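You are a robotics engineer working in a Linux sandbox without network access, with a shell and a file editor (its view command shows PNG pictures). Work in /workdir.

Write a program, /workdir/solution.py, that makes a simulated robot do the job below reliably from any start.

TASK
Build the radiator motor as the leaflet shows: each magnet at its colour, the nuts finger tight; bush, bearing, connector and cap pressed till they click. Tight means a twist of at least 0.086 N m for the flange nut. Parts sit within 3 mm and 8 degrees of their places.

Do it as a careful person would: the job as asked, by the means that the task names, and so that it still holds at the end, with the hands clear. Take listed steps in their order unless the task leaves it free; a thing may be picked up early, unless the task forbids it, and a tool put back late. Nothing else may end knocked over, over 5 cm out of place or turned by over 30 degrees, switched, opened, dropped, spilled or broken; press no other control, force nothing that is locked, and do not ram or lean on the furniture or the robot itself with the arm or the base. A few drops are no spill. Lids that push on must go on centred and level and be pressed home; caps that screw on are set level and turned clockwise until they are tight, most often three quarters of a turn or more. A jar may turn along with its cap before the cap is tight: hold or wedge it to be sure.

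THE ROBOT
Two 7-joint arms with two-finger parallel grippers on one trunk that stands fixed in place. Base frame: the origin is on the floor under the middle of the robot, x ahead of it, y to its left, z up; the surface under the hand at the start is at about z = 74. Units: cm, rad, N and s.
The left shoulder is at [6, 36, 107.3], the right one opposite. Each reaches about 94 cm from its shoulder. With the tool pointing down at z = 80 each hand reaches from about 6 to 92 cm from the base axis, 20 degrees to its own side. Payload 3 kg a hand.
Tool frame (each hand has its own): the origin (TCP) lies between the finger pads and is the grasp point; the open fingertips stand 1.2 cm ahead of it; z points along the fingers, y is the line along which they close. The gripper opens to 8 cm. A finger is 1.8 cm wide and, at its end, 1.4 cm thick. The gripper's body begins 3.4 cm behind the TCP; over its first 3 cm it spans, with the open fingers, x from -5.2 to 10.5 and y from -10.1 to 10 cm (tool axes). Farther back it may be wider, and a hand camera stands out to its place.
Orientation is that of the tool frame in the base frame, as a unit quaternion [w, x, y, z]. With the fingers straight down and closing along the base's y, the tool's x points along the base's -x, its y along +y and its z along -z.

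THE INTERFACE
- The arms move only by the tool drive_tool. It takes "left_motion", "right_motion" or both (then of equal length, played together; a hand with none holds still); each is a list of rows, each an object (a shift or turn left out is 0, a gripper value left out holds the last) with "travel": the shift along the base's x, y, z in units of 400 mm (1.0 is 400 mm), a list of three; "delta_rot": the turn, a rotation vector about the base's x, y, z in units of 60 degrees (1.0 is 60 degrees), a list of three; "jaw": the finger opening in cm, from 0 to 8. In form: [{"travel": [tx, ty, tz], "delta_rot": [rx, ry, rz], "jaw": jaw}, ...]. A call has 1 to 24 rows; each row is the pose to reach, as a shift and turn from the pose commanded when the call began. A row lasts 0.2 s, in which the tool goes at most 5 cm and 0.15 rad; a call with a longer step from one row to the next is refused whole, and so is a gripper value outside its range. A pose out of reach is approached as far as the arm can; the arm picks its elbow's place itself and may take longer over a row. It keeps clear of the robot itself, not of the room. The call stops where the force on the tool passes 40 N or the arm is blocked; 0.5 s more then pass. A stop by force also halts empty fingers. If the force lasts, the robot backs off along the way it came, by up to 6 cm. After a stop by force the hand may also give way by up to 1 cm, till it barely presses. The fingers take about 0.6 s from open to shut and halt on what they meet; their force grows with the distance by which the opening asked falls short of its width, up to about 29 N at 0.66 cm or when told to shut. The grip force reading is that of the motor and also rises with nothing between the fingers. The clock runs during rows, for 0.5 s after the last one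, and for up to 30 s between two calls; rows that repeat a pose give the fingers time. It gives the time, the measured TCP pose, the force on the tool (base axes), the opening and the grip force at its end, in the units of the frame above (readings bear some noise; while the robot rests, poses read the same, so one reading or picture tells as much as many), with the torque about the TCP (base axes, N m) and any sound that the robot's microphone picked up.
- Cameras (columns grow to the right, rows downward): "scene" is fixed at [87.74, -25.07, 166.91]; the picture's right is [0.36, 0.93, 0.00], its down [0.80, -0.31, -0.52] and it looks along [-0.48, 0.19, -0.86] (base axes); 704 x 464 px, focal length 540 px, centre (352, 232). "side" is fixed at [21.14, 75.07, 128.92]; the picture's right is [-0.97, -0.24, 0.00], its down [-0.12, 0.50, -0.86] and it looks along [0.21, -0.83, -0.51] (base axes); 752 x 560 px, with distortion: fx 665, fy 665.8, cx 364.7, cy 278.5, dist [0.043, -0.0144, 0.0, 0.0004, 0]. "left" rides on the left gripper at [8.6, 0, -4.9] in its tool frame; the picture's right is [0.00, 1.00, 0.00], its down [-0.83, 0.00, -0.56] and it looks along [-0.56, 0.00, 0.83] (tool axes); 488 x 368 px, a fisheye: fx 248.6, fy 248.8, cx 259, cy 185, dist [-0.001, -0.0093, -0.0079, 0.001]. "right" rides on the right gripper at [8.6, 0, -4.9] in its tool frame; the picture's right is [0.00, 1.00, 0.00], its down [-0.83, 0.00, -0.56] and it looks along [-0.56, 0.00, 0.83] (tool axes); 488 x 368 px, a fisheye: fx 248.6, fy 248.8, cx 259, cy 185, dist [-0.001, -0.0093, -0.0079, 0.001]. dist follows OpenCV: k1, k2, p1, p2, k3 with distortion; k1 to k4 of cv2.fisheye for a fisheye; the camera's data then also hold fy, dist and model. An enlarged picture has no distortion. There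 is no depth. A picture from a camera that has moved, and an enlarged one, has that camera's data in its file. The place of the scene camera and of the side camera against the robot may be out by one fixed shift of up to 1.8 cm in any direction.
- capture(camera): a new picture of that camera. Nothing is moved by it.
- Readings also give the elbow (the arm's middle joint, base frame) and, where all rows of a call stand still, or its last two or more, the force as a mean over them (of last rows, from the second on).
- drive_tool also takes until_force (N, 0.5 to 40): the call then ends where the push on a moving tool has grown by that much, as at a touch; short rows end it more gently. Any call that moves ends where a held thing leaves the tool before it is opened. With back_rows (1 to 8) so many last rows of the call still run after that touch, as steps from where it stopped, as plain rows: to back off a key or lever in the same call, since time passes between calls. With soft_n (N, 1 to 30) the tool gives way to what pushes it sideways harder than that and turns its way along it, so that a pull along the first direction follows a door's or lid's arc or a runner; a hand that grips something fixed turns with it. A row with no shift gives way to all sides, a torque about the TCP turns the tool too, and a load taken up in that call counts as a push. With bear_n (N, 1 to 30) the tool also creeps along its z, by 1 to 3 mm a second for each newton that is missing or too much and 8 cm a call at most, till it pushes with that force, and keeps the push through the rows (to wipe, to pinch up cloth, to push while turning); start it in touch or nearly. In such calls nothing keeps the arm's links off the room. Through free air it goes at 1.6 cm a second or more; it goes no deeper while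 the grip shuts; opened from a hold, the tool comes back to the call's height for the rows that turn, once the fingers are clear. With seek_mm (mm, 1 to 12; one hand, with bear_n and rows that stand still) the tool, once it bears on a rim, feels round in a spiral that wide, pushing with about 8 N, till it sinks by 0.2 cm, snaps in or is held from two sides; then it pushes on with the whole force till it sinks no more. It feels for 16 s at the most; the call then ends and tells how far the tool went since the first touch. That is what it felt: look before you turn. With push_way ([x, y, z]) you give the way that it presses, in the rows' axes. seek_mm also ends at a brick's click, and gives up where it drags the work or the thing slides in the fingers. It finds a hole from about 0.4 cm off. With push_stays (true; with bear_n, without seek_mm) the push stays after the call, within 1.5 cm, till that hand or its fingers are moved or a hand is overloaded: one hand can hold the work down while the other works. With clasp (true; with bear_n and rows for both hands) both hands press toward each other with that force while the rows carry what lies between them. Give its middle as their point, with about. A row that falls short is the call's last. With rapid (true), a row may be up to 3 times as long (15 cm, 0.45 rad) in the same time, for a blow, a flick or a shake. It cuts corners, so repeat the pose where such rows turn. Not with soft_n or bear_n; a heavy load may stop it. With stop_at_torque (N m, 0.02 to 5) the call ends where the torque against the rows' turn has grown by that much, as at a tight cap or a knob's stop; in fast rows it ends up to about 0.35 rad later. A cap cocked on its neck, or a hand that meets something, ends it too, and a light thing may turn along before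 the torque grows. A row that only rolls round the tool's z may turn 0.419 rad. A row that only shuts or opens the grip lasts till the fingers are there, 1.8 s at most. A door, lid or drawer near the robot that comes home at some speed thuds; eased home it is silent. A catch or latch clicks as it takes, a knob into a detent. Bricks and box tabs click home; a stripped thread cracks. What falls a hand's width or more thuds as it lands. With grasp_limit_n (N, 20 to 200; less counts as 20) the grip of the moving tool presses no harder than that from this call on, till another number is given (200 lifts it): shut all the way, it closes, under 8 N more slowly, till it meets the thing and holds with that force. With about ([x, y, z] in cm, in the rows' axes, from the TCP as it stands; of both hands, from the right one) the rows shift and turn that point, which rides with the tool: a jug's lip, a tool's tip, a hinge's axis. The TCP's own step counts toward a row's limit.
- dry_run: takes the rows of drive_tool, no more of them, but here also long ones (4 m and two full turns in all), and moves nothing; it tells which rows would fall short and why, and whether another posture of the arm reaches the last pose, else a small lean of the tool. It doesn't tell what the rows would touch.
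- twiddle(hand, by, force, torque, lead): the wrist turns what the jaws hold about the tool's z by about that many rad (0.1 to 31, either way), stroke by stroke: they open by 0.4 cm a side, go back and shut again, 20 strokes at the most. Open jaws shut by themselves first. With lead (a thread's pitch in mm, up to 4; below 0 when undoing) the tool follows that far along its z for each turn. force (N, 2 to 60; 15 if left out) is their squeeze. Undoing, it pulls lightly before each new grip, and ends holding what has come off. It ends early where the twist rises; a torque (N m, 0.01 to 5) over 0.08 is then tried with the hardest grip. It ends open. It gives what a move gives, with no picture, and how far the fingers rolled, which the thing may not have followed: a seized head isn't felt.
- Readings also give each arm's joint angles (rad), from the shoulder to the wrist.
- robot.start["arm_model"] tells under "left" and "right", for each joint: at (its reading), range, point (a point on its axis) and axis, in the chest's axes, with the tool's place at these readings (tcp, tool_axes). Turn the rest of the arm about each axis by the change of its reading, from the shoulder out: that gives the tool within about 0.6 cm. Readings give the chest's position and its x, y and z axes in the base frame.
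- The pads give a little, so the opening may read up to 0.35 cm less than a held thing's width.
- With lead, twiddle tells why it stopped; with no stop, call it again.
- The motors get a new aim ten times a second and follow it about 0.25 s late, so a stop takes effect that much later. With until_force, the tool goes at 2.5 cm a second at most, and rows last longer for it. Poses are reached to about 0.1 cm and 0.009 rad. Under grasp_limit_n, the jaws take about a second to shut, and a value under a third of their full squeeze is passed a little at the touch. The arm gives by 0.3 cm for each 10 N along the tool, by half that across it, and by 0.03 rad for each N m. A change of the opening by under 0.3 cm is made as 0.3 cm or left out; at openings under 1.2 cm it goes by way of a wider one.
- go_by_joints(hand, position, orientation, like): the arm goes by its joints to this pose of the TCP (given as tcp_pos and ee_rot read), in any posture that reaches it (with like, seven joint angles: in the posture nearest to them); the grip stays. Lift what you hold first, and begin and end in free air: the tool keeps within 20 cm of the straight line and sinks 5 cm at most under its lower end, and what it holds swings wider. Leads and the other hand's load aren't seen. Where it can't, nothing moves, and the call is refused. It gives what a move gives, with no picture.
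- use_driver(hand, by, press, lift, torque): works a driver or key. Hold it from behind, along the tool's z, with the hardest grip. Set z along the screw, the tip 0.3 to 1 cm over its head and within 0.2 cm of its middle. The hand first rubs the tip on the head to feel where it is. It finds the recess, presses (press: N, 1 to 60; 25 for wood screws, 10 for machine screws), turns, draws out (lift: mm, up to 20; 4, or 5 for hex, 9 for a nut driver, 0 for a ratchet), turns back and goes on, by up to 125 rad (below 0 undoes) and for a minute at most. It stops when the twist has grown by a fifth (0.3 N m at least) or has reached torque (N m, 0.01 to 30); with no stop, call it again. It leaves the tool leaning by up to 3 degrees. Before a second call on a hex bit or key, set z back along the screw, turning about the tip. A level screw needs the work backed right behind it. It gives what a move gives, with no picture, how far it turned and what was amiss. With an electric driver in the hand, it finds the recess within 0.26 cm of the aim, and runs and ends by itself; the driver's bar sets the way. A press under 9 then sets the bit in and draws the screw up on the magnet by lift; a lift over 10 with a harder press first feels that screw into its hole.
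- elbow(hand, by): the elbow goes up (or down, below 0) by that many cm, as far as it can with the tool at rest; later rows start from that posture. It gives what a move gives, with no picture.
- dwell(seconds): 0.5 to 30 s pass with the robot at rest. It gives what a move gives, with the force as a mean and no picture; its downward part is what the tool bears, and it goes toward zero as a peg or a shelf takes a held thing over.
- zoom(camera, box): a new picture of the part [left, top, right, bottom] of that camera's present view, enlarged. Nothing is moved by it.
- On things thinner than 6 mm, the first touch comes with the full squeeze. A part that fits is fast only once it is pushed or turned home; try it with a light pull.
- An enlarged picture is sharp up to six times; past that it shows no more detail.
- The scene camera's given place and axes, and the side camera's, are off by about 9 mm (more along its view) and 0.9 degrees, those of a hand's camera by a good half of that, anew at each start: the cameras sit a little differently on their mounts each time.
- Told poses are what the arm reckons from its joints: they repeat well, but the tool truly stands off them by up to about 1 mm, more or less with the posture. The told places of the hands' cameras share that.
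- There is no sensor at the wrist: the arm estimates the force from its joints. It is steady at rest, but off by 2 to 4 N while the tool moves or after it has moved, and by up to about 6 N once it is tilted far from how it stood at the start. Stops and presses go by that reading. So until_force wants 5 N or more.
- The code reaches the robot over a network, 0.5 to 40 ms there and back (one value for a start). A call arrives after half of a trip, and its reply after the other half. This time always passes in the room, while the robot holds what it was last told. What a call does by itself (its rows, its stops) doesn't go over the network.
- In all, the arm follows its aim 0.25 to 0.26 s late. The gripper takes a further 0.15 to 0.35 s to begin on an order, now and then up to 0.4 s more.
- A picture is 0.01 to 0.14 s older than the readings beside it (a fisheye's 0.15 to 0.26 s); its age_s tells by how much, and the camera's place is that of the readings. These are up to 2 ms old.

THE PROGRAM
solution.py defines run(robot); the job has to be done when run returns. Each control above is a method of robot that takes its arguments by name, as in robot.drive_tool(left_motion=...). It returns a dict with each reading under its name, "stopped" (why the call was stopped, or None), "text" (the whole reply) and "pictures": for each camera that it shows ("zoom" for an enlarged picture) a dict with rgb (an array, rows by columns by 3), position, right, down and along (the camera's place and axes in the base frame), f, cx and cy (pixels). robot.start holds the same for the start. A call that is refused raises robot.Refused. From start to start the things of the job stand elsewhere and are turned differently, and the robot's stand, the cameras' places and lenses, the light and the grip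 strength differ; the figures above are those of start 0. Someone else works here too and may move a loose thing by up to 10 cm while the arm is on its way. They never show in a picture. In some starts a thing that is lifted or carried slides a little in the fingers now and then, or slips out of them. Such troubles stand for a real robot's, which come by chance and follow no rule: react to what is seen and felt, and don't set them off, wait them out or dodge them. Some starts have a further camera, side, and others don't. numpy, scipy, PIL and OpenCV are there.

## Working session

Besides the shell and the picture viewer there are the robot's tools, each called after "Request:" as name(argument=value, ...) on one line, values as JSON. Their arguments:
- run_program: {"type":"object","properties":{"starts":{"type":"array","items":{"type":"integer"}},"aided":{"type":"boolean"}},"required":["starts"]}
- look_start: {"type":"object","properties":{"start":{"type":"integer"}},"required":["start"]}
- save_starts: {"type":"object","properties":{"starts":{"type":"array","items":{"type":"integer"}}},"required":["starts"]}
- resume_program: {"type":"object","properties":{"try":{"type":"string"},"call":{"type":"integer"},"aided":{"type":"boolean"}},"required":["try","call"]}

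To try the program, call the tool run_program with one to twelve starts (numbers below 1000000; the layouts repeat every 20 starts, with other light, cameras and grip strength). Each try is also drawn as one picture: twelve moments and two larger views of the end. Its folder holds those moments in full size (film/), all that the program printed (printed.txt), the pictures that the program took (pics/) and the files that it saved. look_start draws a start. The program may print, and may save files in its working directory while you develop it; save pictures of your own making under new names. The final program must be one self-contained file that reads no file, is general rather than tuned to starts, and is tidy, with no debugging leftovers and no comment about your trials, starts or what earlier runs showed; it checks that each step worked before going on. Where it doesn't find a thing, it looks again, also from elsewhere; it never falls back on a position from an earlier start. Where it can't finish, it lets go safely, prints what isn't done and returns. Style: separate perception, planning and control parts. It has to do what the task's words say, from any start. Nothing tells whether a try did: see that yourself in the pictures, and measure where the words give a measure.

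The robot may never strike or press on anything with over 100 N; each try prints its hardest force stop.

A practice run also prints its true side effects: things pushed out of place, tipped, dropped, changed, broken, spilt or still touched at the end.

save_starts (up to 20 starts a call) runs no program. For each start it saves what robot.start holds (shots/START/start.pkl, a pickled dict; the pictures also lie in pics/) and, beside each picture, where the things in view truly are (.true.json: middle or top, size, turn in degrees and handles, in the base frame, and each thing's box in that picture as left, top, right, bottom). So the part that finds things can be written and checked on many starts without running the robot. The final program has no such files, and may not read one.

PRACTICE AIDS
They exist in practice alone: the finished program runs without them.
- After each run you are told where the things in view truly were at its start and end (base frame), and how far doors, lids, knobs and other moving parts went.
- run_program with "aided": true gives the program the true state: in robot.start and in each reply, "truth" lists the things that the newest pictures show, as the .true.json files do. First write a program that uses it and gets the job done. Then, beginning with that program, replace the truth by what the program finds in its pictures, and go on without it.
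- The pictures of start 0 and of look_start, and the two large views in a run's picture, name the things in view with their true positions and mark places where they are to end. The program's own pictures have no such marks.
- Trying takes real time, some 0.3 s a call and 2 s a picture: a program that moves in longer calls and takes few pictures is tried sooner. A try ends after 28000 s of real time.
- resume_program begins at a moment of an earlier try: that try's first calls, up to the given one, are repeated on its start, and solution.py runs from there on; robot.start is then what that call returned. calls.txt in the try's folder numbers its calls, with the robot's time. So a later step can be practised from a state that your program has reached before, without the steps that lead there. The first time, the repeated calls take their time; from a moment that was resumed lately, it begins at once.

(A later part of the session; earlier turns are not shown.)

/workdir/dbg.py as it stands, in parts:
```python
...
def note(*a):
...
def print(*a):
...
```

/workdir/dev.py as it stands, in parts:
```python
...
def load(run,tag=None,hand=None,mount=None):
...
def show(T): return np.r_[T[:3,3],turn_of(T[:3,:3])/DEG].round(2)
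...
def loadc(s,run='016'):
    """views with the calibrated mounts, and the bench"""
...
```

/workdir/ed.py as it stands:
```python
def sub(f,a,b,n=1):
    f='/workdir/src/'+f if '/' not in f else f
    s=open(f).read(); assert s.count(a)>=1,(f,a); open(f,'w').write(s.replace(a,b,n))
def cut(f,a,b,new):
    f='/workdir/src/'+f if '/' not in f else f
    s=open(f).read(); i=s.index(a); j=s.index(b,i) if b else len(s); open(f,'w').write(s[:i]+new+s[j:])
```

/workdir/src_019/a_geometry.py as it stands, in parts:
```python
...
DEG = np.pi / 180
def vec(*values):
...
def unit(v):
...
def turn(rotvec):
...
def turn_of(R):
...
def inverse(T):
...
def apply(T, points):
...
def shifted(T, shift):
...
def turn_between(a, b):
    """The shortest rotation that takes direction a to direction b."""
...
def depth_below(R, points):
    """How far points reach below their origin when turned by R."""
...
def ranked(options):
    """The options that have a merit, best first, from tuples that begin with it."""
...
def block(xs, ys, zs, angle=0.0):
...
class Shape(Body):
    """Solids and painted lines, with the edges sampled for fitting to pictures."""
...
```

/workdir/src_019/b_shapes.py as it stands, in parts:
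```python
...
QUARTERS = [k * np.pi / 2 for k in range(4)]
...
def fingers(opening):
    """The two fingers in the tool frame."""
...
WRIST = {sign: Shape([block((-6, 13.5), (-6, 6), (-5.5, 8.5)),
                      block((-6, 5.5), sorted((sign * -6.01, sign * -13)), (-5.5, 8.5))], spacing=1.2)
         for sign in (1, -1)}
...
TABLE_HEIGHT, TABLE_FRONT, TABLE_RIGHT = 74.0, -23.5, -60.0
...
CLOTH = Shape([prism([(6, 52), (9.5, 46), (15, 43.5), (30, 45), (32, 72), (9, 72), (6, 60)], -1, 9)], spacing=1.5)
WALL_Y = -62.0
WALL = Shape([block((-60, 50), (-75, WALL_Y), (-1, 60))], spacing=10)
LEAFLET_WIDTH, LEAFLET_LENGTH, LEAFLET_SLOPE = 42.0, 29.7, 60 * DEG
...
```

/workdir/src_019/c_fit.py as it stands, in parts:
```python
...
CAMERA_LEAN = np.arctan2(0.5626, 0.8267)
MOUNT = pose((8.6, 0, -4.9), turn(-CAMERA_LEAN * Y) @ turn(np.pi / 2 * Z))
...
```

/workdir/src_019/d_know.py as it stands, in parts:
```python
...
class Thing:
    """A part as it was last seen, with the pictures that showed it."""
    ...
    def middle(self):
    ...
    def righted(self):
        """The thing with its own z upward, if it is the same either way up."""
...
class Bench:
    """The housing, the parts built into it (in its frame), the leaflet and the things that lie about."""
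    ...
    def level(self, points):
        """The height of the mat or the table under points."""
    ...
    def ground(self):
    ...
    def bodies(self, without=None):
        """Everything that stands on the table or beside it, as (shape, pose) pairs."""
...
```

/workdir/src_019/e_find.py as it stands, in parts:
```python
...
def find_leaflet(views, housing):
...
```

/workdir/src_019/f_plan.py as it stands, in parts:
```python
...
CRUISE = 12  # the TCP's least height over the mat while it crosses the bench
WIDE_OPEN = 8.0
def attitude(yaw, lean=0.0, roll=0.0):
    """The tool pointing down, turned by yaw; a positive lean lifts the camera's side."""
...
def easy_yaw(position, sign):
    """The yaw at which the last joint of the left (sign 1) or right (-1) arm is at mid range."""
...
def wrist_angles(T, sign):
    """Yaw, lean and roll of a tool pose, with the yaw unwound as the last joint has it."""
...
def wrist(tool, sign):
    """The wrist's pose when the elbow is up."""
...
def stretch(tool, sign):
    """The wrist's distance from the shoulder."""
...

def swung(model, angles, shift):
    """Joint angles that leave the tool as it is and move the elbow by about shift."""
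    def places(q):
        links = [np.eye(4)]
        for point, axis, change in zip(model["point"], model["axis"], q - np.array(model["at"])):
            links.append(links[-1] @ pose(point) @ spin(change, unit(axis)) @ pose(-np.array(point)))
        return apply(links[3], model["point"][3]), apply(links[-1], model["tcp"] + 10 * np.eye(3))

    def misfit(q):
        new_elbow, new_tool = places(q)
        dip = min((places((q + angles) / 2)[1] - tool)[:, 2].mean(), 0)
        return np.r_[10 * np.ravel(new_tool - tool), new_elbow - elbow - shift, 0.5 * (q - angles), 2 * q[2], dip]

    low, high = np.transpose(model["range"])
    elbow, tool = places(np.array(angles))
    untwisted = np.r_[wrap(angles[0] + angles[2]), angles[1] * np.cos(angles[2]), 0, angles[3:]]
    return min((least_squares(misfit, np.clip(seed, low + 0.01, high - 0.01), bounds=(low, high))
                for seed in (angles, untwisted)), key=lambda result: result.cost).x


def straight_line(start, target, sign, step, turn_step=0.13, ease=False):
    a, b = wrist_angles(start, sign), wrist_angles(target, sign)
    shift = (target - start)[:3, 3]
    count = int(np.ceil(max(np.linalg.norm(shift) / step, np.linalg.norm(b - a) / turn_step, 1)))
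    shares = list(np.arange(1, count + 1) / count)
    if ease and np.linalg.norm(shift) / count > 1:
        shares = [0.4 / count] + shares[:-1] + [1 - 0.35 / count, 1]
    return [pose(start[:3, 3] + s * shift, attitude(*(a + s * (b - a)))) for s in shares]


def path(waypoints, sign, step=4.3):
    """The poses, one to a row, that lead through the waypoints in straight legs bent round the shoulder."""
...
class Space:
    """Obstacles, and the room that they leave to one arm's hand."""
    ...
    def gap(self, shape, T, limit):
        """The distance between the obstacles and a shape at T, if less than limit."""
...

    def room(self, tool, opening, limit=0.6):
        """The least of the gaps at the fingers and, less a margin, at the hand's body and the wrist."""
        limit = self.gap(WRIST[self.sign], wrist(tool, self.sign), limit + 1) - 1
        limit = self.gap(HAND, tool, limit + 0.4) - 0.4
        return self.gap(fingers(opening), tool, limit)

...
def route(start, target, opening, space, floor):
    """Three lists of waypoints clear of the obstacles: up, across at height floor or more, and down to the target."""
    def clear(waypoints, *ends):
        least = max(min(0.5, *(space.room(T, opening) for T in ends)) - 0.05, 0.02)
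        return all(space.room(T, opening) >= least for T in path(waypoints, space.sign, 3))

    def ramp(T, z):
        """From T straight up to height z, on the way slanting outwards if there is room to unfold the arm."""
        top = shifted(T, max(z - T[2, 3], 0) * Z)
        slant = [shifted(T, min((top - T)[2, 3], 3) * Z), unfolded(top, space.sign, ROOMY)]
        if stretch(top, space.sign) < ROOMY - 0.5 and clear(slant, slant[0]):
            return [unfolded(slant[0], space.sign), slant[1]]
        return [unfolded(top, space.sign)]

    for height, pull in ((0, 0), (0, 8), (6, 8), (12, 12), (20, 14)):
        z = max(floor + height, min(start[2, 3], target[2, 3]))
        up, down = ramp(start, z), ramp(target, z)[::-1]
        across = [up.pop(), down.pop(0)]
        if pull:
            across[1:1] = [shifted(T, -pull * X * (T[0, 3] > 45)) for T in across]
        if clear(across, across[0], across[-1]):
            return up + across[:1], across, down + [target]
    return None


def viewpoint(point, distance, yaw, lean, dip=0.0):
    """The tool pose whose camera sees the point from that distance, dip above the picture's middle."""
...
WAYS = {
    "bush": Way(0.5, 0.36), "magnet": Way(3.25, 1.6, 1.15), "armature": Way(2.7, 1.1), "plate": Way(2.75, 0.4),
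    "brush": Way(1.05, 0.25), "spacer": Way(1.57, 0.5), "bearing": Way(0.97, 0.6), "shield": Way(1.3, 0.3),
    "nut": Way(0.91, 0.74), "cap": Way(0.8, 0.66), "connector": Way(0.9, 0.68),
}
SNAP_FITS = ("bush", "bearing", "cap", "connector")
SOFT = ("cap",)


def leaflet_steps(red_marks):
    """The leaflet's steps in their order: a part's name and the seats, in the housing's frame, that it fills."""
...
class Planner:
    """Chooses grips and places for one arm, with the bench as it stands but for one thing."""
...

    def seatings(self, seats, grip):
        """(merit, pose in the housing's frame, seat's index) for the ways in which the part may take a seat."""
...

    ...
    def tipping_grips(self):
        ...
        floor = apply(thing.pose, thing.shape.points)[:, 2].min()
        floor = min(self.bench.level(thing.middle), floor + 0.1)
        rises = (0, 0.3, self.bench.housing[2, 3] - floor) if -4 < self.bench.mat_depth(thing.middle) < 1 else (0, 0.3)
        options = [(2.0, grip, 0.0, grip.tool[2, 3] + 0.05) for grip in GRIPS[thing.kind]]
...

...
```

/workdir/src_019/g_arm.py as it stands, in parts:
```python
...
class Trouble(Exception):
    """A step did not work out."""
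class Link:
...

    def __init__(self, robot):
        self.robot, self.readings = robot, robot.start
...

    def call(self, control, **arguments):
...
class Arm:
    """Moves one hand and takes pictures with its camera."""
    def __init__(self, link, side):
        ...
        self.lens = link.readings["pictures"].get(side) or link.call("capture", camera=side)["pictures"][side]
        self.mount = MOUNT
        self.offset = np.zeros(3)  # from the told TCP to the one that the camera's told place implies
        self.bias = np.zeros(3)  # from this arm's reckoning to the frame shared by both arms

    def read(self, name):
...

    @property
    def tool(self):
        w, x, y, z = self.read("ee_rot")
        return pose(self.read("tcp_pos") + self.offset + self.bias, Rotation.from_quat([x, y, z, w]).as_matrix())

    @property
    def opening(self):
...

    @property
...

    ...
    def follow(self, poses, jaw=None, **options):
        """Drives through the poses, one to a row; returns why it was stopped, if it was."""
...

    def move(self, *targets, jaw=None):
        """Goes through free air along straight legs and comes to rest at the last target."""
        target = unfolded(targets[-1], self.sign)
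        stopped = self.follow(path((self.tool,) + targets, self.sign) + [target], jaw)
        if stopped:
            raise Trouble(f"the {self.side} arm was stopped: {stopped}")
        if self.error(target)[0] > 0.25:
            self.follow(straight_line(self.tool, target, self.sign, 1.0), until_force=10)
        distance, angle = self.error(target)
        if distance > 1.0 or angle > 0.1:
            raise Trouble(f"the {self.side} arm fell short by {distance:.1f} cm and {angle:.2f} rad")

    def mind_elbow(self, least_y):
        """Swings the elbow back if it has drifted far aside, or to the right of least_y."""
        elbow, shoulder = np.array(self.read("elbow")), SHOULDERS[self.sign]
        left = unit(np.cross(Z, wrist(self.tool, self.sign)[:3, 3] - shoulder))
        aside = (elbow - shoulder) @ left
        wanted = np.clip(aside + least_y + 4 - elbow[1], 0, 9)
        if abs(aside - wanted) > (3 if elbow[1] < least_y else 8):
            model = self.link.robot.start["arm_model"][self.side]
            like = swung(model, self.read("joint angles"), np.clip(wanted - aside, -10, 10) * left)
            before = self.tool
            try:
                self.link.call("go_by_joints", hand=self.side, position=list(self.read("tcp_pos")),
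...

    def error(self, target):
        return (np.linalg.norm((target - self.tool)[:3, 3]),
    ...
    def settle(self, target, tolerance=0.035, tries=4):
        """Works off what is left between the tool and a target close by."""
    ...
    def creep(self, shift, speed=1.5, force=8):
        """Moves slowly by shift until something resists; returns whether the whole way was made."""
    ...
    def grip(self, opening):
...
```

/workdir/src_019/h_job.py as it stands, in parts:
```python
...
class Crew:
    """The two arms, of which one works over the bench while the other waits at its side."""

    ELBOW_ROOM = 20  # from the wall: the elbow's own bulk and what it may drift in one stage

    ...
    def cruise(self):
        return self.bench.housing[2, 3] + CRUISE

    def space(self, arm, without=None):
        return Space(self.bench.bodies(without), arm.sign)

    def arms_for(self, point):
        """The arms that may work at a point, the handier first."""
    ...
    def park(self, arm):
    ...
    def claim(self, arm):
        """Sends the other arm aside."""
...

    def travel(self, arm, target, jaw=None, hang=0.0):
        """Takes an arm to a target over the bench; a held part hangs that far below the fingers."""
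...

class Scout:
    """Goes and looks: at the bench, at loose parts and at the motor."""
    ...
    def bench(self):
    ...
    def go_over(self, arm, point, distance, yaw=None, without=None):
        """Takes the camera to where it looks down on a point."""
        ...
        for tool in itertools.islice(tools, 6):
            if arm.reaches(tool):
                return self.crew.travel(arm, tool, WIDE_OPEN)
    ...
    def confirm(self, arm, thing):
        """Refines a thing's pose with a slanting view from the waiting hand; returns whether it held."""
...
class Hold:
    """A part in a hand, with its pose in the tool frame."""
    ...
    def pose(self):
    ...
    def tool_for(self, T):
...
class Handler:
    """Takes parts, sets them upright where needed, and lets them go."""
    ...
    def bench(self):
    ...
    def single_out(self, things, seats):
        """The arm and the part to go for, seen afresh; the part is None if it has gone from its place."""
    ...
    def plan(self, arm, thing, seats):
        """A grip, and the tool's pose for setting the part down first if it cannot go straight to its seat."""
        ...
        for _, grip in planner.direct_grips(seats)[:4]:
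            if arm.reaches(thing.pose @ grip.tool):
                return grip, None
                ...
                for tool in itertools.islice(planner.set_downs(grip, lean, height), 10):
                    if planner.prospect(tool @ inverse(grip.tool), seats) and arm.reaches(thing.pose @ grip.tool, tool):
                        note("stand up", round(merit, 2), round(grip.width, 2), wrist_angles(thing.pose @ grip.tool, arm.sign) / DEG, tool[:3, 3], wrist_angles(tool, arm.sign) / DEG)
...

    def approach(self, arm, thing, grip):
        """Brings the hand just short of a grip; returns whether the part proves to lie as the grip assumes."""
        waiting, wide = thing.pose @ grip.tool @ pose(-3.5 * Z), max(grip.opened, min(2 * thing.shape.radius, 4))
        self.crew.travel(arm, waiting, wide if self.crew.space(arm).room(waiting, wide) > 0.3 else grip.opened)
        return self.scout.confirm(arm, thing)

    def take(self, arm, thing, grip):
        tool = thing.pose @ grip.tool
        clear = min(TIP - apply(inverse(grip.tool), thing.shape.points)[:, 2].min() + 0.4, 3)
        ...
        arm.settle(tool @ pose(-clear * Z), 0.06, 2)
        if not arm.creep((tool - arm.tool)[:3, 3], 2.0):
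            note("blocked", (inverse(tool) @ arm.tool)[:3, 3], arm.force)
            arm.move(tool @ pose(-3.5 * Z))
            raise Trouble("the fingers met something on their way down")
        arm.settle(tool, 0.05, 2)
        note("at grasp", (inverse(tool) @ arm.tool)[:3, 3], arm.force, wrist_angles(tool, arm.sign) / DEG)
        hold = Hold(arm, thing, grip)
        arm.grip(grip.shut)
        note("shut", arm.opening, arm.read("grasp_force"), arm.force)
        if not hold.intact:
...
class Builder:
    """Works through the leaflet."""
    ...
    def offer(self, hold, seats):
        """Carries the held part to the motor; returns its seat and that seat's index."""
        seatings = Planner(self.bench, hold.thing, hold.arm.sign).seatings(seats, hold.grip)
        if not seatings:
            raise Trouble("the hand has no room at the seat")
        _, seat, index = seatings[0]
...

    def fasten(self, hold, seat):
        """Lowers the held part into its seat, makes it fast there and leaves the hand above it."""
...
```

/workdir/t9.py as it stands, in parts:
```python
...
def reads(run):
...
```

```bash
cd /workdir && python3 - <<'E'
from ed import *
sub('b_shapes.py','WALL = Shape([block((-60, 50), (-75, WALL_Y), (-1, 60))], spacing=10)','WALL = Shape([block((-90, 50), (-75, -62), (-1, 100))], spacing=20)')
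sub('b_shapes.py','WALL_Y = -62.0\n','')
cut('f_plan.py','def swung(model','def straight_line','')
sub('f_plan.py','''    def room(self, tool, opening, limit=0.6):''','''    def distance(self, point):
        return min(shape.distance(apply(back, point)[None])[0] for shape, back, _, _ in self.bodies)

    def room(self, tool, opening, limit=0.6):''')
sub('f_plan.py','"""Three lists of waypoints clear of the obstacles: up, across at height floor or more, and down to the target."""','"""Three lists of poses clear of the obstacles: up, across at height floor or more, and down to the target."""')
sub('f_plan.py','''            return up + across[:1], across, down + [target]
    return None
''','''            legs = [start] + up + across[:1], across, across[-1:] + down + [target]
            return [path(leg, space.sign) for leg in legs]
    return None


class Linkage:
    """An arm's joints. They follow the tool by the least motion, so the elbow drifts and has to be swung back."""

    ELBOW_BULK = 16.5
    SWINGS = (0, 4, -4, 8, -8, 13, -13)

    def __init__(self, model, chest, sign):
        self.joints = list(zip(np.array(model["point"]), unit(np.array(model["axis"])), model["at"]))
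        self.low, self.high = np.transpose(model["range"])
        self.chest, self.tool, self.sign = chest, pose(model["tcp"], np.transpose(model["tool_axes"])), sign

    def frames(self, angles):
        """The tool's pose, a point on each joint's axis, and these axes."""
        T, points, axes = self.chest, [], []
        for (point, axis, zero), angle in zip(self.joints, angles):
            points.append(apply(T, point))
            axes.append(T[:3, :3] @ axis)
            R = turn((angle - zero) * axis)
            T = T @ pose(point - R @ point, R)
        return T @ self.tool, np.array(points), np.array(axes)

    def aside(self, angles):
        """How far the elbow stands to the left of the line from shoulder to wrist."""
        shoulder, _, _, elbow, wrist_centre, _, _ = self.frames(angles)[1]
        return (elbow - shoulder) @ unit(np.cross(Z, wrist_centre - shoulder))

    def solve(self, angles, tool, aside=None):
        """The posture in which the tool arrives at a pose close by, with the elbow that far aside if given."""
        for _ in range(40):
            T, points, axes = self.frames(angles)
            rates = np.vstack([np.cross(axes, T[:3, 3] - points).T / 20, axes.T])
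            error = np.r_[(tool - T)[:3, 3] / 20, turn_of(tool[:3, :3] @ T[:3, :3].T)]
            if aside is not None:
                left = unit(np.cross(Z, points[4] - points[0]))
                rates = np.vstack([rates, np.cross(axes, points[3] - points) @ left * (np.arange(7) < 3) / 100])
                error = np.r_[error, (aside - (points[3] - points[0]) @ left) / 100]
            if np.abs(error).max() < 0.004:
                return angles
            step = rates.T @ np.linalg.solve(rates @ rates.T + 1e-5 * np.eye(len(error)), error)
            angles = angles + step * min(1, 0.12 / np.abs(step).max())
        return None

    def leeway(self, angles, space):
        """How far elbow and wrist are from the obstacles, and the joints (times 20 cm) from their stops; 1 at most."""
        tool, points, _ = self.frames(angles)
        up = -tool[:3, 2]
        left = unit(np.cross(up, points[6] - points[4]))
        stops = 20 * min((angles - self.low).min(), (self.high - angles).min()) - 1.5
        least = min(stops, space.distance(points[3]) - self.ELBOW_BULK, 1)
        return space.gap(WRIST[self.sign], pose(points[4], np.stack([np.cross(left, up), left, up], 1)), least)

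    def track(self, angles, poses, space=None, least=0.0):
        """The postures from this one on along the poses, as far as they leave the least leeway in the space."""
        postures = []
        for tool in [*poses, None]:
            if angles is None or space and self.leeway(angles, space) < least:
                break
            postures.append(angles)
            angles = None if tool is None else self.solve(angles, tool)
        return postures

    def swung(self, angles, by):
        """The posture with the elbow that much further left, if the tool stays near its place on the way there."""
        tool = self.frames(angles)[0]
        posture = self.solve(angles, tool, self.aside(angles) + by)
        if posture is None or np.linalg.norm((self.frames((angles + posture) / 2)[0] - tool)[:3, 3]) > 1.5:
            return None
        return posture

    def stages(self, angles, up, across, down, space):
        """The leg across as (posture to swing to first or None, poses) pairs that keep the whole arm clear.

        Returned with the posture at the end of the way, or None if there are no such stages.
        """
        angles, stages = self.track(angles, up)[-1], []
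        least = min(self.leeway(angles, space) - 0.05, 0.2)
        for _ in range(5):
            options = []
            for by in self.SWINGS:
                postures = self.track(self.swung(angles, by), across + down, space, least)
                if postures:
                    complete, drift = len(postures) > len(across + down), max(abs(self.aside(postures[-1])) - 5, 0)
                    options.append((50 * complete + 2 * len(postures) - 0.6 * drift - abs(by) ** 0.4, by, complete, postures))
                    if complete and drift < 3:
                        break
            _, by, complete, postures = ranked(options)[0]
            count = len(across) if complete else min(len(postures) - 4, len(across))
            stages.append((postures[0] if by else None, across[:count]))
            if complete:
                return stages, postures[-1]
            if count < 1:
                break
            angles, across = postures[count], across[count:]
        return None
''')
cut('g_arm.py','    def move(self, *targets','    def error(self','''    def move(self, *targets, jaw=None):
        """Goes through free air along straight legs and comes to rest at the last target."""
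        self.go(path((self.tool,) + targets, self.sign) or [targets[-1]], jaw)

    def go(self, poses, jaw=None):
        """Goes through free air along the poses and comes to rest at the last one."""
        target = poses[-1]
        stopped = self.follow(straight_line(self.tool, poses[0], self.sign, 3.0, 0.1) + poses[1:] + [target], jaw)
        if stopped:
            raise Trouble(f"the {self.side} arm was stopped: {stopped}")
        if self.error(target)[0] > 0.25:
            self.follow(straight_line(self.tool, target, self.sign, 1.0), until_force=10)
        distance, angle = self.error(target)
        if distance > 1.0 or angle > 0.1:
            raise Trouble(f"the {self.side} arm fell short by {distance:.1f} cm and {angle:.2f} rad")

    def swing(self, posture):
        """Takes on another posture with the tool where it is."""
        self.link.call("go_by_joints", hand=self.side, position=list(self.read("tcp_pos")),
                       orientation=list(self.read("ee_rot")), like=posture.tolist())
        note("swung", self.side, self.read("elbow"), self.angles, self.angles - posture)

''')
sub('g_arm.py','''        self.mount = MOUNT
''','''        chest = pose(link.readings["chest position"], np.transpose(link.readings["chest axes"]))
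        self.linkage = Linkage(link.readings["arm_model"][side], chest, self.sign)
        self.mount = MOUNT
''')
sub('g_arm.py','''    @property
    def opening(self):''','''    @property
    def angles(self):
        return np.array(self.read("joint angles"))

    @property
    def opening(self):''')
cut('h_job.py','    ELBOW_ROOM = 20','    def __init__(self, robot):','''    # Until the housing is found, the hands keep high and the wall is taken to stand close by.
    BLIND_HEIGHT, BLIND_ROOM = 104, [(WALL, pose((50, 8, TABLE_HEIGHT)))]

''')
sub('h_job.py','return self.bench.housing[2, 3] + CRUISE','return self.bench.housing[2, 3] + CRUISE if self.bench else self.BLIND_HEIGHT')
sub('h_job.py','return Space(self.bench.bodies(without), arm.sign)','return Space(self.bench.bodies(without) if self.bench else self.BLIND_ROOM, arm.sign)')
cut('h_job.py','    def travel(self','class Scout','''    def way(self, arm, angles, start, target, opening, hang=0.0, onward=None):
        """The poses up, the stages across and the poses down to a target, and the posture there; None if barred."""
        legs = route(start, target, opening, self.space(arm), self.cruise + hang)
        if legs is None:
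            return None
        up, across, down = legs
        beyond = [] if onward is None else path([target, onward], arm.sign)
        room = Space(self.bench.bodies() + self.bench.ground(), arm.sign) if self.bench else self.space(arm)
        staged = arm.linkage.stages(angles, up, across, down + beyond, room)
        return staged and (up, staged[0], down, staged[1])

    def reaches(self, arm, *targets, opening=2.0):
        """Whether an arm can be taken to these poses in turn."""
        angles = arm.angles
        for start, target in zip((arm.tool,) + targets, targets):
            way = self.way(arm, angles, start, target, opening)
            if way is None:
                note("no way", arm.side, start[:3, 3], target[:3, 3], wrist_angles(target, arm.sign) / DEG, angles)
                return False
            angles = way[-1]
        return arm.reaches(*targets)

    def travel(self, arm, target, jaw=None, hang=0.0, onward=None):
        """Takes an arm to a target from which it can go onward; a held part hangs that far below the fingers."""
        self.claim(arm)
        self.steer(arm, target, jaw, hang, onward)

    def steer(self, arm, target, jaw=None, hang=0.0, onward=None):
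        way = self.way(arm, arm.angles, arm.tool, target, max(arm.opening, jaw or 0), hang, onward)
        if way is None:
            note("no way", arm.side, arm.tool[:3, 3], target[:3, 3], wrist_angles(target, arm.sign) / DEG, arm.angles)
            raise Trouble(f"there is no free way for the {arm.side} hand")
        up, stages, down, foreseen = way
        if up and arm.error(up[-1])[0] > 1:
            arm.go(up)
        for posture, poses in stages:
            if posture is not None:
                arm.swing(posture)
            if poses:
                arm.go(poses, jaw)
        if down or jaw is not None and abs(jaw - arm.opening) > 0.3:
            arm.go(down or [target], jaw)
        note_drift(arm, foreseen, onward)


''')
for a in ('arm.reaches(tool)','arm.reaches(thing.pose @ grip.tool)','arm.reaches(thing.pose @ grip.tool, tool)'):
    sub('h_job.py',a,a.replace('arm.reaches(','self.crew.reaches(arm, '),9)
sub('h_job.py','''            if self.crew.reaches(arm, tool):
                return self.crew.travel(arm, tool, WIDE_OPEN)''','''            if self.crew.reaches(arm, tool, opening=WIDE_OPEN):
                return self.crew.travel(arm, tool, WIDE_OPEN)''')
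E
cat >> dbg.py <<'E'
def note_drift(arm, foreseen, onward):
    d = np.linalg.norm(arm.linkage.frames(foreseen)[1][3] - arm.linkage.frames(arm.angles)[1][3])
    if onward is None and d > 1.5: note('drift', arm.side, round(d, 1), arm.angles, foreseen)
E
grep -n "reaches\|\.travel(" src/h_job.py
```

```text
50:    def reaches(self, arm, *targets, opening=2.0):
59:        return arm.reaches(*targets)
120:            self.crew.travel(arm, viewpoint(point, height, 0, 26 * DEG, CAMERA_LEAN - 26 * DEG))
135:                self.crew.travel(arm, viewpoint(middle, distance, arm.sign * (offset - yaw) * DEG, lean * DEG), WIDE_OPEN)
150:        self.crew.travel(arm, shifted(tool, 1.5 * Z), 0)
165:            if self.crew.reaches(arm, tool, opening=WIDE_OPEN):
166:                return self.crew.travel(arm, tool, WIDE_OPEN)
318:        """How far the part reaches beyond the fingertips."""
384:            if self.crew.reaches(arm, thing.pose @ grip.tool):
387:            if self.crew.reaches(arm, thing.pose @ grip.tool):
389:                    if planner.prospect(tool @ inverse(grip.tool), seats) and self.crew.reaches(arm, thing.pose @ grip.tool, tool):
397:        self.crew.travel(arm, waiting, wide if self.crew.space(arm).room(waiting, wide) > 0.3 else grip.opened)
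431:        self.crew.travel(arm, shifted(tool, 1.5 * Z), hang=hold.hang)
449:                if self.crew.reaches(arm, tool):
522:        self.crew.travel(hold.arm, hold.tool_for(above), hang=hold.hang)
```

```bash
cd /workdir && grep -n "def ranked" -A5 src/*.py && python3 - <<'E'
from ed import *
sub('g_arm.py','Linkage(link.readings["arm_model"][side]','Linkage(link.robot.start["arm_model"][side]')
cut('h_job.py','    def approach(self','    def take(self','''    def approach(self, arm, thing, grip):
        """Brings the hand just short of a grip; returns whether the part proves to lie so that the grip holds good."""
        tool, wide = thing.pose @ grip.tool, max(grip.opened, min(2 * thing.shape.radius, 4))
        waiting = tool @ pose(-3.5 * Z)
        self.crew.travel(arm, waiting, wide if self.crew.space(arm).room(waiting, wide) > 0.3 else grip.opened, onward=tool)
        return self.scout.confirm(arm, thing) and Planner(self.bench, thing, arm.sign).fits(thing.pose @ grip.tool, grip.opened)

''')
sub('f_plan.py','''    def seatings(self, seats, grip):''','''    def fits(self, tool, opening):
        """Whether the hand is clear of everything else at a pose, if only just."""
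        return min(self.ground.room(tool, opening), self.space.room(tool, opening)) > 0

    def seatings(self, seats, grip):''')
sub('h_job.py','''        if not arm.creep((tool - arm.tool)[:3, 3], 2.0):
            note("blocked", (inverse(tool) @ arm.tool)[:3, 3], arm.force)
            arm.move(tool @ pose(-3.5 * Z))
            raise Trouble("the fingers met something on their way down")
        arm.settle(tool, 0.05, 2)
''','''        if not arm.creep((tool - arm.tool)[:3, 3], 2.0):
            short = -(inverse(tool) @ arm.tool)[2, 3]
            note("blocked", (inverse(tool) @ arm.tool)[:3, 3], arm.force)
            if short > 0.22:
                arm.move(tool @ pose(-3.5 * Z))
                raise Trouble("the fingers met something on their way down")
            tool = tool @ pose(-(max(short, 0) + 0.08) * Z)
        arm.settle(tool, 0.05, 2)
''')
sub('h_job.py','self.crew.travel(arm, shifted(tool, 1.5 * Z), hang=hold.hang)','self.crew.travel(arm, shifted(tool, 1.5 * Z), hang=hold.hang, onward=tool)')
cut('h_job.py','        if not seatings:\n            raise Trouble("the hand has no room','    def fasten','''        for _, seat, index in seatings[:16]:
            tool = hold.tool_for(shifted(self.bench.housing @ seat, WAYS[hold.thing.kind].release * Z))
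            if self.crew.reaches(hold.arm, tool):
                above = shifted(self.bench.housing @ seat, (WAYS[hold.thing.kind].entry + 1.2) * Z)
                self.crew.travel(hold.arm, hold.tool_for(above), hang=hold.hang, onward=tool)
                return seat, index
        raise Trouble("the hand has no room at the seat")

''')
sub('f_plan.py','''        floor = min(self.bench.level(thing.middle), floor + 0.1)
''','''        floor = min(self.bench.level(thing.middle), floor + 0.1) + FLANGES.get(thing.kind, 0)
''')
sub('f_plan.py','''SOFT = ("cap",)
''','''SOFT = ("cap",)
FLANGES = {"nut": 0.15}  # how much higher the fingertips have to stay so as not to close on a flange
''')
E
grep -n "rises = " src/f_plan.py; cat > t12.py <<'E'
# chain the planned ways through a whole build, with a stand-in for the robot that only tracks joints
from dev import *
start=pickle.load(open('shots/10/start.pkl','rb'))
class FakeArm:
    def __init__(s,side):
        s.side,s.sign=side,1 if side=='left' else -1
        s.linkage=Linkage(start['arm_model'][side],pose(start['chest position']),s.sign)
        s.angles=np.array(start[side+'_joint angles']); s.opening=8; s.swings=0
    @property
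    def tool(s): return s.linkage.frames(s.angles)[0]
    def reaches(s,*t): return True
    error=Arm.error
    def go(s,poses,jaw=None):
        s.angles=s.linkage.track(s.angles,poses)[-1]; s.opening=s.opening if jaw is None else jaw
    def move(s,*t): s.go(path((s.tool,)+t,s.sign))
    def swing(s,p): s.angles=p; s.swings+=1
def note_drift(*a): pass
for s in map(int,sys.argv[1:]):
    V,H=loadc(s); b=Bench(H,find_leaflet([V[0],V[5]],H).pose)
    b.loose=[Thing(*a) for a in pickle.load(open(f'cache/loose{s}.pkl','rb'))]
    crew=Crew.__new__(Crew); crew.arms=[FakeArm('left'),FakeArm('right')]; crew.bench=crew.busy=None
    t0=time.time(); print('==',s,show(H)[:2])
    for a in crew.arms: crew.park(a)
    crew.bench=b; scout=Scout(crew); hd=Handler(crew,scout); B=Builder.__new__(Builder); B.crew=crew
    for a in crew.arms:
        crew.travel(a,viewpoint(vec(50,0,74.9),41,0,26*DEG,CAMERA_LEAN-26*DEG))
        for yaw,lean,d in ((0,34,26),(-45,5,22),(45,-5,22),(135,5,22)): crew.travel(a,viewpoint(apply(H,3*Z),d,-a.sign*yaw*DEG,lean*DEG),8)
    for x,y in Scout.PATCHES:
        p=apply(H,(x,y,0))
        try: scout.go_over(crew.arms_for(p)[0],p,33)
        except Trouble as e: print('patch',x,y,e)
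    scout.inspect=lambda arm,thing,yaw: (scout.go_over(arm,thing.middle,20,yaw,thing),thing)[1]
    scout.confirm=lambda arm,thing: True
    for name,seats in leaflet_steps(QUARTERS[1::2]):
        while seats and any(t.name==name for t in b.loose):
            try:
                for k in range(5):
                    arm,t=hd.single_out([t for t in b.loose if t.name==name],seats)
                    g,sd=hd.plan(arm,t,seats); hd.approach(arm,t,g); arm.move(t.pose@g.tool); arm.opening=g.width
                    hold=Hold(arm,t,g); b.loose.remove(t)
                    if sd is None: break
                    crew.travel(arm,shifted(sd,1.5*Z),onward=sd); arm.move(sd)
                    T=hold.pose; axis=np.abs(T[2,:3]).argmax(); R=turn_between(T[:3,axis]*np.sign(T[2,axis]),Z)@T[:3,:3]
                    b.loose.append(Thing(name,pose(vec(*T[:2,3],H[2,3]+depth_below(R,t.shape.points)),R)).righted()); arm.move(arm.tool@pose(-3.5*Z))
                seat,i=B.offer(hold,seats); b.built.append(Thing(name,seat)); del seats[i]
            except Trouble as e:
                print('  TROUBLE',name,t.middle.round(1),e); b.loose=[x for x in b.loose if x is not t]; seats.pop()
    print('swings',[a.swings for a in crew.arms],round(time.time()-t0))
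E
(python3 t12.py 20 21 22 23 24 > /tmp/a.txt 2>&1 & python3 t12.py 25 26 27 28 29 > /tmp/b.txt 2>&1; wait); cat /tmp/a.txt /tmp/b.txt | grep -v "^stand up" | cut -c1-200 | awk '/^no way/{c++; if(c>3) next} !/^no way/{if(c>3) print "  ..." c; c=0} {print}'
```

```text
src/a_geometry.py:104:def ranked(options):
src/a_geometry.py-105-    """The options that have a merit, best first, from tuples that begin with it."""
src/a_geometry.py-106-    return sorted((option for option in options if option[0] is not None), key=lambda option: -option[0])
src/a_geometry.py-107-
src/a_geometry.py-108-
src/a_geometry.py-109-class Solid:
400:        rises = (0, 0.3, self.bench.housing[2, 3] - floor) if -4 < self.bench.mat_depth(thing.middle) < 1 else (0, 0.3)
== 20 [51.98 -2.  ]
Traceback (most recent call last):
  File "/workdir/t12.py", line 23, in <module>
    for a in crew.arms: crew.park(a)
                        ~~~~~~~~~^^^
  File "ALL", line 1772, in park
  File "ALL", line 1822, in steer
NameError: name 'note_drift' is not defined
== 25 [52.14 -1.95]
Traceback (most recent call last):
  File "/workdir/t12.py", line 23, in <module>
    for a in crew.arms: crew.park(a)
                        ~~~~~~~~~^^^
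  File "ALL", line 1772, in park
  File "ALL", line 1822, in steer
NameError: name 'note_drift' is not defined
```

```bash
cd /workdir && echo 'def note_drift(*a): pass' >> dev.py && sed -i 's/self.bench.housing\[2, 3\] - floor) if/MAT_HEIGHT) if/' src/f_plan.py && cat > t12.sh <<'E'
(python3 t12.py 20 21 22 23 24 > /tmp/a.txt 2>&1 & python3 t12.py 25 26 27 28 29 > /tmp/b.txt 2>&1; wait); cat /tmp/a.txt /tmp/b.txt | grep -v "^stand up" | cut -c1-200 | awk '/^no way/{c++; if(c>2) next} !/^no way/{if(c>2) print "  ..." c; c=0} {print}'
E
sh t12.sh
```

```text
== 20 [51.98 -2.  ]
no way right [ 41.06  -38.744  86.001] [ 37.463 -40.835  79.198] [30.007 -0.     0.   ] [-0.337  0.075  0.348  2.58  -0.316  0.951 -0.263]
  TROUBLE bush [ 37.5 -40.8  74.4] there is no free way for the right hand
no way left [42.588 10.905 87.054] [39.219 14.057 76.443] [ -0.006 -28.      0.   ] [ 0.006  0.349  0.645  2.218 -0.333  1.161  0.012]
no way left [42.588 10.905 87.054] [39.559 14.057 76.443] [ -0.006 -28.      0.   ] [ 0.006  0.349  0.645  2.218 -0.333  1.161  0.012]
  ...13
swings [5, 1] 30
== 21 [47.1  -2.04]
swings [6, 5] 23
== 22 [52.17 -1.94]
no way left [42.6    8.766 87.248] [39.45  12.054 76.593] [  0.011 -24.      0.   ] [ 0.341  0.323  0.345  2.178 -0.231  1.155 -0.071]
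no way left [42.6    8.766 87.248] [39.704 12.054 76.612] [  0.011 -28.      0.   ] [ 0.341  0.323  0.345  2.178 -0.231  1.155 -0.071]
  ...9
  TROUBLE nut [ 31.9 -18.9  74.5] there is no free way for the right hand
no way right [ 35.256 -33.381  86.12 ] [ 31.094 -34.83   75.783] [ 8.671 16.    -0.   ] [ 0.456 -0.052 -0.324  2.732 -0.142  0.943 -0.099]
swings [2, 2] 25
== 23 [47.22  2.98]
no way left [39.855 27.458 87.988] [35.716 27.148 81.914] [-0.292 -0.     0.   ] [-0.277  0.039  0.48   2.551  0.09   1.038  0.138]
  TROUBLE blue magnet [35.7 27.5 76.4] there is no free way for the left hand
swings [4, 7] 30
== 24 [47.    3.12]
  TROUBLE blue magnet [28.5 25.5 75.2] there is no room for the fingers
no way right [ 36.017 -19.207  87.011] [ 33.929 -22.818  79.965] [59.86 -0.    0.  ] [-0.021  0.037  0.615  2.597 -0.272  0.98  -0.24 ]
  TROUBLE nut [ 33.9 -22.8  75.4] there is no free way for the right hand
swings [2, 3] 11
== 25 [52.14 -1.95]
swings [6, 7] 28
== 26 [ 52.04 -11.99]
swings [5, 1] 20
== 27 [47.1   8.01]
no way left [30.401 46.092 77.338] [34.58  13.31  77.948] [ 30. -20.   0.] [-0.914  0.198  0.348  2.859  0.921  0.554 -2.826]
no way left [33.083 13.652 81.234] [33.001 10.44  87.994] [-120.008   28.       0.   ] [ 0.985  0.27   0.118  2.817  1.271 -0.356 -0.184]
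  ...7
  TROUBLE red magnet [30.9 45.1 76. ] the left camera cannot get a view
no way left [33.083 13.652 81.234] [35.416 19.766 87.99 ] [-43.984  28.      0.   ] [ 0.985  0.27   0.118  2.817  1.271 -0.356 -0.184]
no way left [33.083 13.652 81.234] [33.569 18.655 87.99 ] [-73.984  28.      0.   ] [ 0.985  0.27   0.118  2.817  1.271 -0.356 -0.184]
  ...6
  TROUBLE blue magnet [30.9 45.1 76. ] the left camera cannot get a view
no way left [33.083 13.652 81.234] [35.416 19.766 87.99 ] [-43.984  28.      0.   ] [ 0.985  0.27   0.118  2.817  1.271 -0.356 -0.184]
no way left [33.083 13.652 81.234] [33.569 18.655 87.99 ] [-73.984  28.      0.   ] [ 0.985  0.27   0.118  2.817  1.271 -0.356 -0.184]
  ...6
  TROUBLE blue magnet [30.9 45.1 76. ] the left camera cannot get a view
no way left [33.083 13.652 81.234] [ 40.  38. 104.] [-0. -0.  0.] [ 0.985  0.27   0.118  2.817  1.271 -0.356 -0.184]
  TROUBLE armature [30.9 45.1 76. ] there is no free way for the left hand
no way left [33.083 13.652 81.234] [53.591 23.5   87.381] [-0.209 28.     0.   ] [ 0.985  0.27   0.118  2.817  1.271 -0.356 -0.184]
no way left [33.083 13.652 81.234] [53.026 21.42  87.381] [-30.209  28.      0.   ] [ 0.985  0.27   0.118  2.817  1.271 -0.356 -0.184]
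  ...6
  TROUBLE plate [30.9 45.1 76. ] the left camera cannot get a view
no way left [33.083 13.652 81.234] [56.442 35.938 87.387] [-48.444  28.      0.   ] [ 0.985  0.27   0.118  2.817  1.271 -0.356 -0.184]
no way left [33.083 13.652 81.234] [54.514 34.974 87.387] [-78.444  28.      0.   ] [ 0.985  0.27   0.118  2.817  1.271 -0.356 -0.184]
  ...6
  TROUBLE shield [30.9 45.1 76. ] the left camera cannot get a view
no way left [33.083 13.652 81.234] [ 40.  38. 104.] [-0. -0.  0.] [ 0.985  0.27   0.118  2.817  1.271 -0.356 -0.184]
  TROUBLE cap [30.9 45.1 76. ] there is no free way for the left hand
no way left [33.083 13.652 81.234] [ 40.  38. 104.] [-0. -0.  0.] [ 0.985  0.27   0.118  2.817  1.271 -0.356 -0.184]
  TROUBLE connector [30.9 45.1 76. ] there is no free way for the left hand
swings [2, 2] 6
== 28 [47.06  3.11]
swings [1, 5] 21
== 29 [52.14 -2.07]
no way right [ 32.044 -12.87   86.042] [ 30.984 -16.891  78.969] [75.015 -0.     0.   ] [ 0.42   0.069  0.393  2.588 -0.308  0.952 -0.253]
  TROUBLE bearing [ 31.  -16.9  74.4] there is no free way for the right hand
swings [0, 2] 20
```

```bash
cd /workdir && cat > t13.py <<'E'
from dev import *
start=pickle.load(open('shots/10/start.pkl','rb'))
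def why(s,side,q,p,ang,on=3.5):
    sg=1 if side=='left' else -1
    V,H=loadc(s); b=Bench(H,find_leaflet([V[0],V[5]],H).pose)
    b.loose=[Thing(*a) for a in pickle.load(open(f'cache/loose{s}.pkl','rb'))]
    L=Linkage(start['arm_model'][side],pose(start['chest position']),sg); q=np.array(q)
    T=pose(p,attitude(*np.array(ang)*DEG)); S=L.frames(q)[0]
    legs=route(S,T,2,Space(b.bodies(),sg),H[2,3]+12); print('legs',legs and [len(l) for l in legs])
    if not legs: return
    rows=sum(legs,[])+path([T,T@pose(on*Z)],sg); room=Space(b.bodies()+b.ground(),sg)
    for a,t in zip(L.track(q,rows)[1:],rows): print('  ',t[:3,3].round(1),a.round(2),round(L.leeway(a,room),2),round(room.distance(L.frames(a)[1][3]),1),round(stretch(t,sg),1))
why(20,'right',[-0.337,0.075,0.348,2.58,-0.316,0.951,-0.263],[37.463,-40.835,79.198],[30,0,0])
why(20,'left',[0.006,0.349,0.645,2.218,-0.333,1.161,0.012],[39.219,14.057,76.443],[0,-28,0],0)
why(27,'left',[0.985,0.27,0.118,2.817,1.271,-0.356,-0.184],[40,38,104],[0,0,0],0)
E
python3 t13.py
```

```text
legs [1, 4, 7]
   [ 41.1 -38.7  86.8] [-0.34  0.05  0.35  2.58 -0.3   0.97 -0.28] 1 27.6 35.6
   [ 41.2 -39.4  86.8] [-0.36 -0.01  0.33  2.66 -0.25  0.82 -0.35] 1 27.9 33.3
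   [ 41.2 -40.1  86.8] [-0.38 -0.06  0.31  2.73 -0.19  0.68 -0.44] 1 28.2 31.0
   [ 41.3 -40.8  86.8] [-0.39 -0.1   0.28  2.8  -0.09  0.54 -0.56] 1 28.3 28.9
   [ 41.4 -41.4  86.8] [-0.36 -0.12  0.23  2.86  0.07  0.4  -0.72] 1 28.3 27.0
   [ 40.6 -41.3  85.9] [-0.36 -0.11  0.23  2.88  0.07  0.36 -0.72] 1 28.2 26.2
   [ 39.4 -41.1  84.5] [-0.37 -0.08  0.23  2.92  0.06  0.3  -0.72] 0.84 27.9 25.1
   [ 38.1 -40.9  83. ] [-0.37 -0.05  0.23  2.95  0.05  0.23 -0.71] 0.15 27.4 24.0
   [ 37.5 -40.8  82.2] [-0.38 -0.02  0.23  2.97  0.03  0.19 -0.7 ] -0.17 27.1 23.4
   [ 37.5 -40.8  81. ] [-0.39  0.04  0.22  2.96 -0.06  0.14 -0.63] 0.0 26.1 23.7
   [ 37.5 -40.8  80.2] [-0.39  0.08  0.2   2.96 -0.13  0.11 -0.59] 0.13 25.6 23.9
   [ 37.5 -40.8  79.2] [-0.35  0.13  0.13  2.94 -0.23  0.07 -0.52] 0.36 24.9 24.2
   [ 37.5 -40.8  77.8] [-0.28  0.2   0.04  2.92 -0.31  0.02 -0.45] 0.76 24.4 24.7
   [ 37.5 -40.8  76.9] [-0.22  0.24 -0.02  2.91 -0.33 -0.01 -0.43] 0.98 24.5 25.0
   [ 37.5 -40.8  75.7] [-0.17  0.3  -0.07  2.9  -0.34 -0.05 -0.42] 1 24.5 25.5
legs [0, 11, 7]
   [42.5 11.1 87. ] [-0.03  0.29  0.66  2.29 -0.28  1.04  0.04] 1 50.9 44.1
   [42.3 11.2 87. ] [-0.06  0.24  0.66  2.37 -0.23  0.92  0.06] 1 51.8 42.0
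   [42.2 11.3 87. ] [-0.08  0.18  0.67  2.44 -0.18  0.79  0.1 ] 1 52.7 39.9
   [42.1 11.5 87. ] [-0.09  0.13  0.68  2.52 -0.13  0.66  0.14] 1 53.3 37.7
   [42.  11.6 86.9] [-0.1   0.09  0.68  2.59 -0.11  0.53  0.2 ] 1 53.6 35.6
   [41.8 11.7 86.9] [-0.09  0.06  0.67  2.65 -0.12  0.4   0.29] 1 53.8 33.6
   [41.7 11.8 86.9] [-0.08  0.05  0.64  2.71 -0.23  0.28  0.46] 1 53.9 31.8
   [41.6 12.  86.9] [-0.05  0.04  0.57  2.74 -0.51  0.18  0.78] 1 53.9 30.2
   [41.5 12.1 86.9] [ 0.    0.05  0.46  2.72 -0.98  0.14  1.26] 1 53.8 28.8
   [41.3 12.2 86.8] [ 0.04  0.06  0.42  2.68 -1.39  0.17  1.73] 1 53.7 27.8
   [41.2 12.4 86.8] [ 0.07  0.05  0.43  2.67 -1.62  0.24  2.06] -1.14 53.8 27.0
   [40.8 12.7 85.3] [ 0.07  0.09  0.42  2.66 -1.73  0.26  2.17] -3.3 53.5 26.8
   [40.2 13.2 83.1] [ 0.07  0.16  0.42  2.64 -1.88  0.3   2.3 ] -6.05 52.8 26.7
   [39.6 13.8 80.7] [ 0.07  0.24  0.43  2.63 -2.01  0.35  2.43] -8.61 51.5 26.7
   [39.2 14.1 79.4] [ 0.07  0.28  0.43  2.62 -2.08  0.37  2.49] -9.83 50.8 26.9
   [39.2 14.1 78.2] [ 0.07  0.32  0.43  2.61 -2.12  0.4   2.53] -10.53 50.0 27.4
   [39.2 14.1 77.5] [ 0.07  0.35  0.43  2.6  -2.14  0.42  2.55] -10.9 49.4 27.8
   [39.2 14.1 76.4] [ 0.07  0.39  0.43  2.58 -2.17  0.44  2.57] -11.42 48.6 28.3
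legs [7, 10, 0]
   [33.1 13.7 82.4] [ 1.05  0.23  0.07  2.78  1.48 -0.33 -0.38] 1 52.0 22.6
   [33.1 13.7 83.2] [ 1.06  0.22  0.06  2.75  1.63 -0.33 -0.54] 1 52.4 22.4
   [33.1 13.7 84.2] [ 1.02  0.2   0.09  2.7   1.82 -0.34 -0.75] 1 52.9 22.1
   [33.8 12.9 84.8] [ 0.96  0.21  0.13  2.63  1.94 -0.36 -0.91] 1 52.6 23.1
   [35.  11.7 85.6] [ 0.88  0.23  0.18  2.54  2.08 -0.39 -1.09] 1 52.4 24.5
   [36.2 10.4 86.5] [ 0.8   0.25  0.23  2.46  2.18 -0.43 -1.23] 1 52.1 26.1
   [36.8  9.7 87. ] [ 0.77  0.26  0.25  2.41  2.22 -0.45 -1.3 ] 0.99 51.9 27.0
   [37.4 10.7 87.8] [ 0.68  0.24  0.29  2.4   2.31 -0.46 -1.44] 0.83 52.2 26.8
   [38.4 12.2 89.1] [ 0.55  0.21  0.34  2.36  2.44 -0.48 -1.66] 0.46 52.7 26.8
   [39.9 15.2 91.2] [ 0.35  0.16  0.39  2.33  2.65 -0.52 -2.  ] -0.34 53.3 26.8
   [40.9 18.7 93.3] [ 0.19  0.11  0.4   2.3   2.84 -0.57 -2.31] -1.4 53.9 26.8
   [41.4 22.6 95.5] [ 0.06  0.06  0.37  2.3   2.98 -0.64 -2.58] -3.87 54.4 26.8
   [41.1 26.7 97.6] [-0.03  0.01  0.32  2.3   3.08 -0.71 -2.81] -5.89 54.9 26.8
   [40.  30.8 99.7] [-0.1  -0.06  0.25  2.32  3.15 -0.79 -2.99] -7.16 55.4 26.8
   [ 39.6  34.5 101.9] [-0.15 -0.08  0.18  2.29  3.16 -0.88 -3.11] -7.62 55.5 28.2
   [ 39.9  36.8 103.3] [-0.17 -0.07  0.15  2.25  3.15 -0.94 -3.18] -8.86 55.4 29.8
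   [ 40.  38. 104.] [-0.19 -0.06  0.13  2.22  3.15 -0.98 -3.21] -9.52 55.4 30.7
```

```bash
cd /workdir && python3 - <<'E'
from t9 import *
for k in (0,10):
    s=pickle.load(open(f'shots/{k}/start.pkl','rb'))
    for side in ('left','right'): print(side,np.array(s['arm_model'][side]['range']).round(2).tolist())
for side,sg in (('left',1),('right',-1)):
    Q=np.array([np.r_[q,(wrist_angles(T,sg)[0]-easy_yaw(T[:3,3],sg))] for run in ('019_start50','019_start52','019_start59','018_start40','018_start43') for n,sd,T,e,q,st,h in reads(run) if sd==side])
    print(side,Q.min(0),Q.max(0), np.median(Q[:,6]+Q[:,7]))
E
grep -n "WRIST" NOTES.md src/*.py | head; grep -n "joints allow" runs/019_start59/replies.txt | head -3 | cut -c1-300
```

```text
left [[-2.86, 2.86], [-1.73, 1.73], [-2.86, 2.86], [0.1, 3.04], [-2.86, 2.86], [-0.58, 3.12], [-3.65, 2.08]]
right [[-2.86, 2.86], [-1.73, 1.73], [-2.86, 2.86], [0.1, 3.04], [-2.86, 2.86], [-0.58, 3.12], [-3.65, 2.08]]
left [[-2.86, 2.86], [-1.73, 1.73], [-2.86, 2.86], [0.1, 3.04], [-2.86, 2.86], [-0.58, 3.12], [-3.65, 2.08]]
right [[-2.86, 2.86], [-1.73, 1.73], [-2.86, 2.86], [0.1, 3.04], [-2.86, 2.86], [-0.58, 3.12], [-3.65, 2.08]]
left [-0.778 -0.698 -2.37   0.93  -1.845 -0.215 -3.227 -2.502] [2.621 1.063 1.433 3.014 2.536 1.763 1.67  2.368] -0.3381423775403697
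right [-1.731 -0.731 -2.361  0.675 -1.977 -0.525 -3.    -3.141] [2.204 1.117 2.536 3.021 1.854 1.878 2.086 3.141] -0.7042203072369158
src/b_shapes.py:114:WRIST = {sign: Shape([block((-6, 13.5), (-6, 6), (-5.5, 8.5)),
src/f_plan.py:107:        limit = self.gap(WRIST[self.sign], wrist(tool, self.sign), limit + 1) - 1
src/f_plan.py:190:        return space.gap(WRIST[self.sign], pose(points[4], np.stack([np.cross(left, up), left, up], 1)), least)
19:right joints allow a turn about the tool's z of: [3.142, -4.538]
41:left joints allow a turn about the tool's z of: [4.538, -3.142]
63:left joints allow a turn about the tool's z of: [4.363, -1.571]
```

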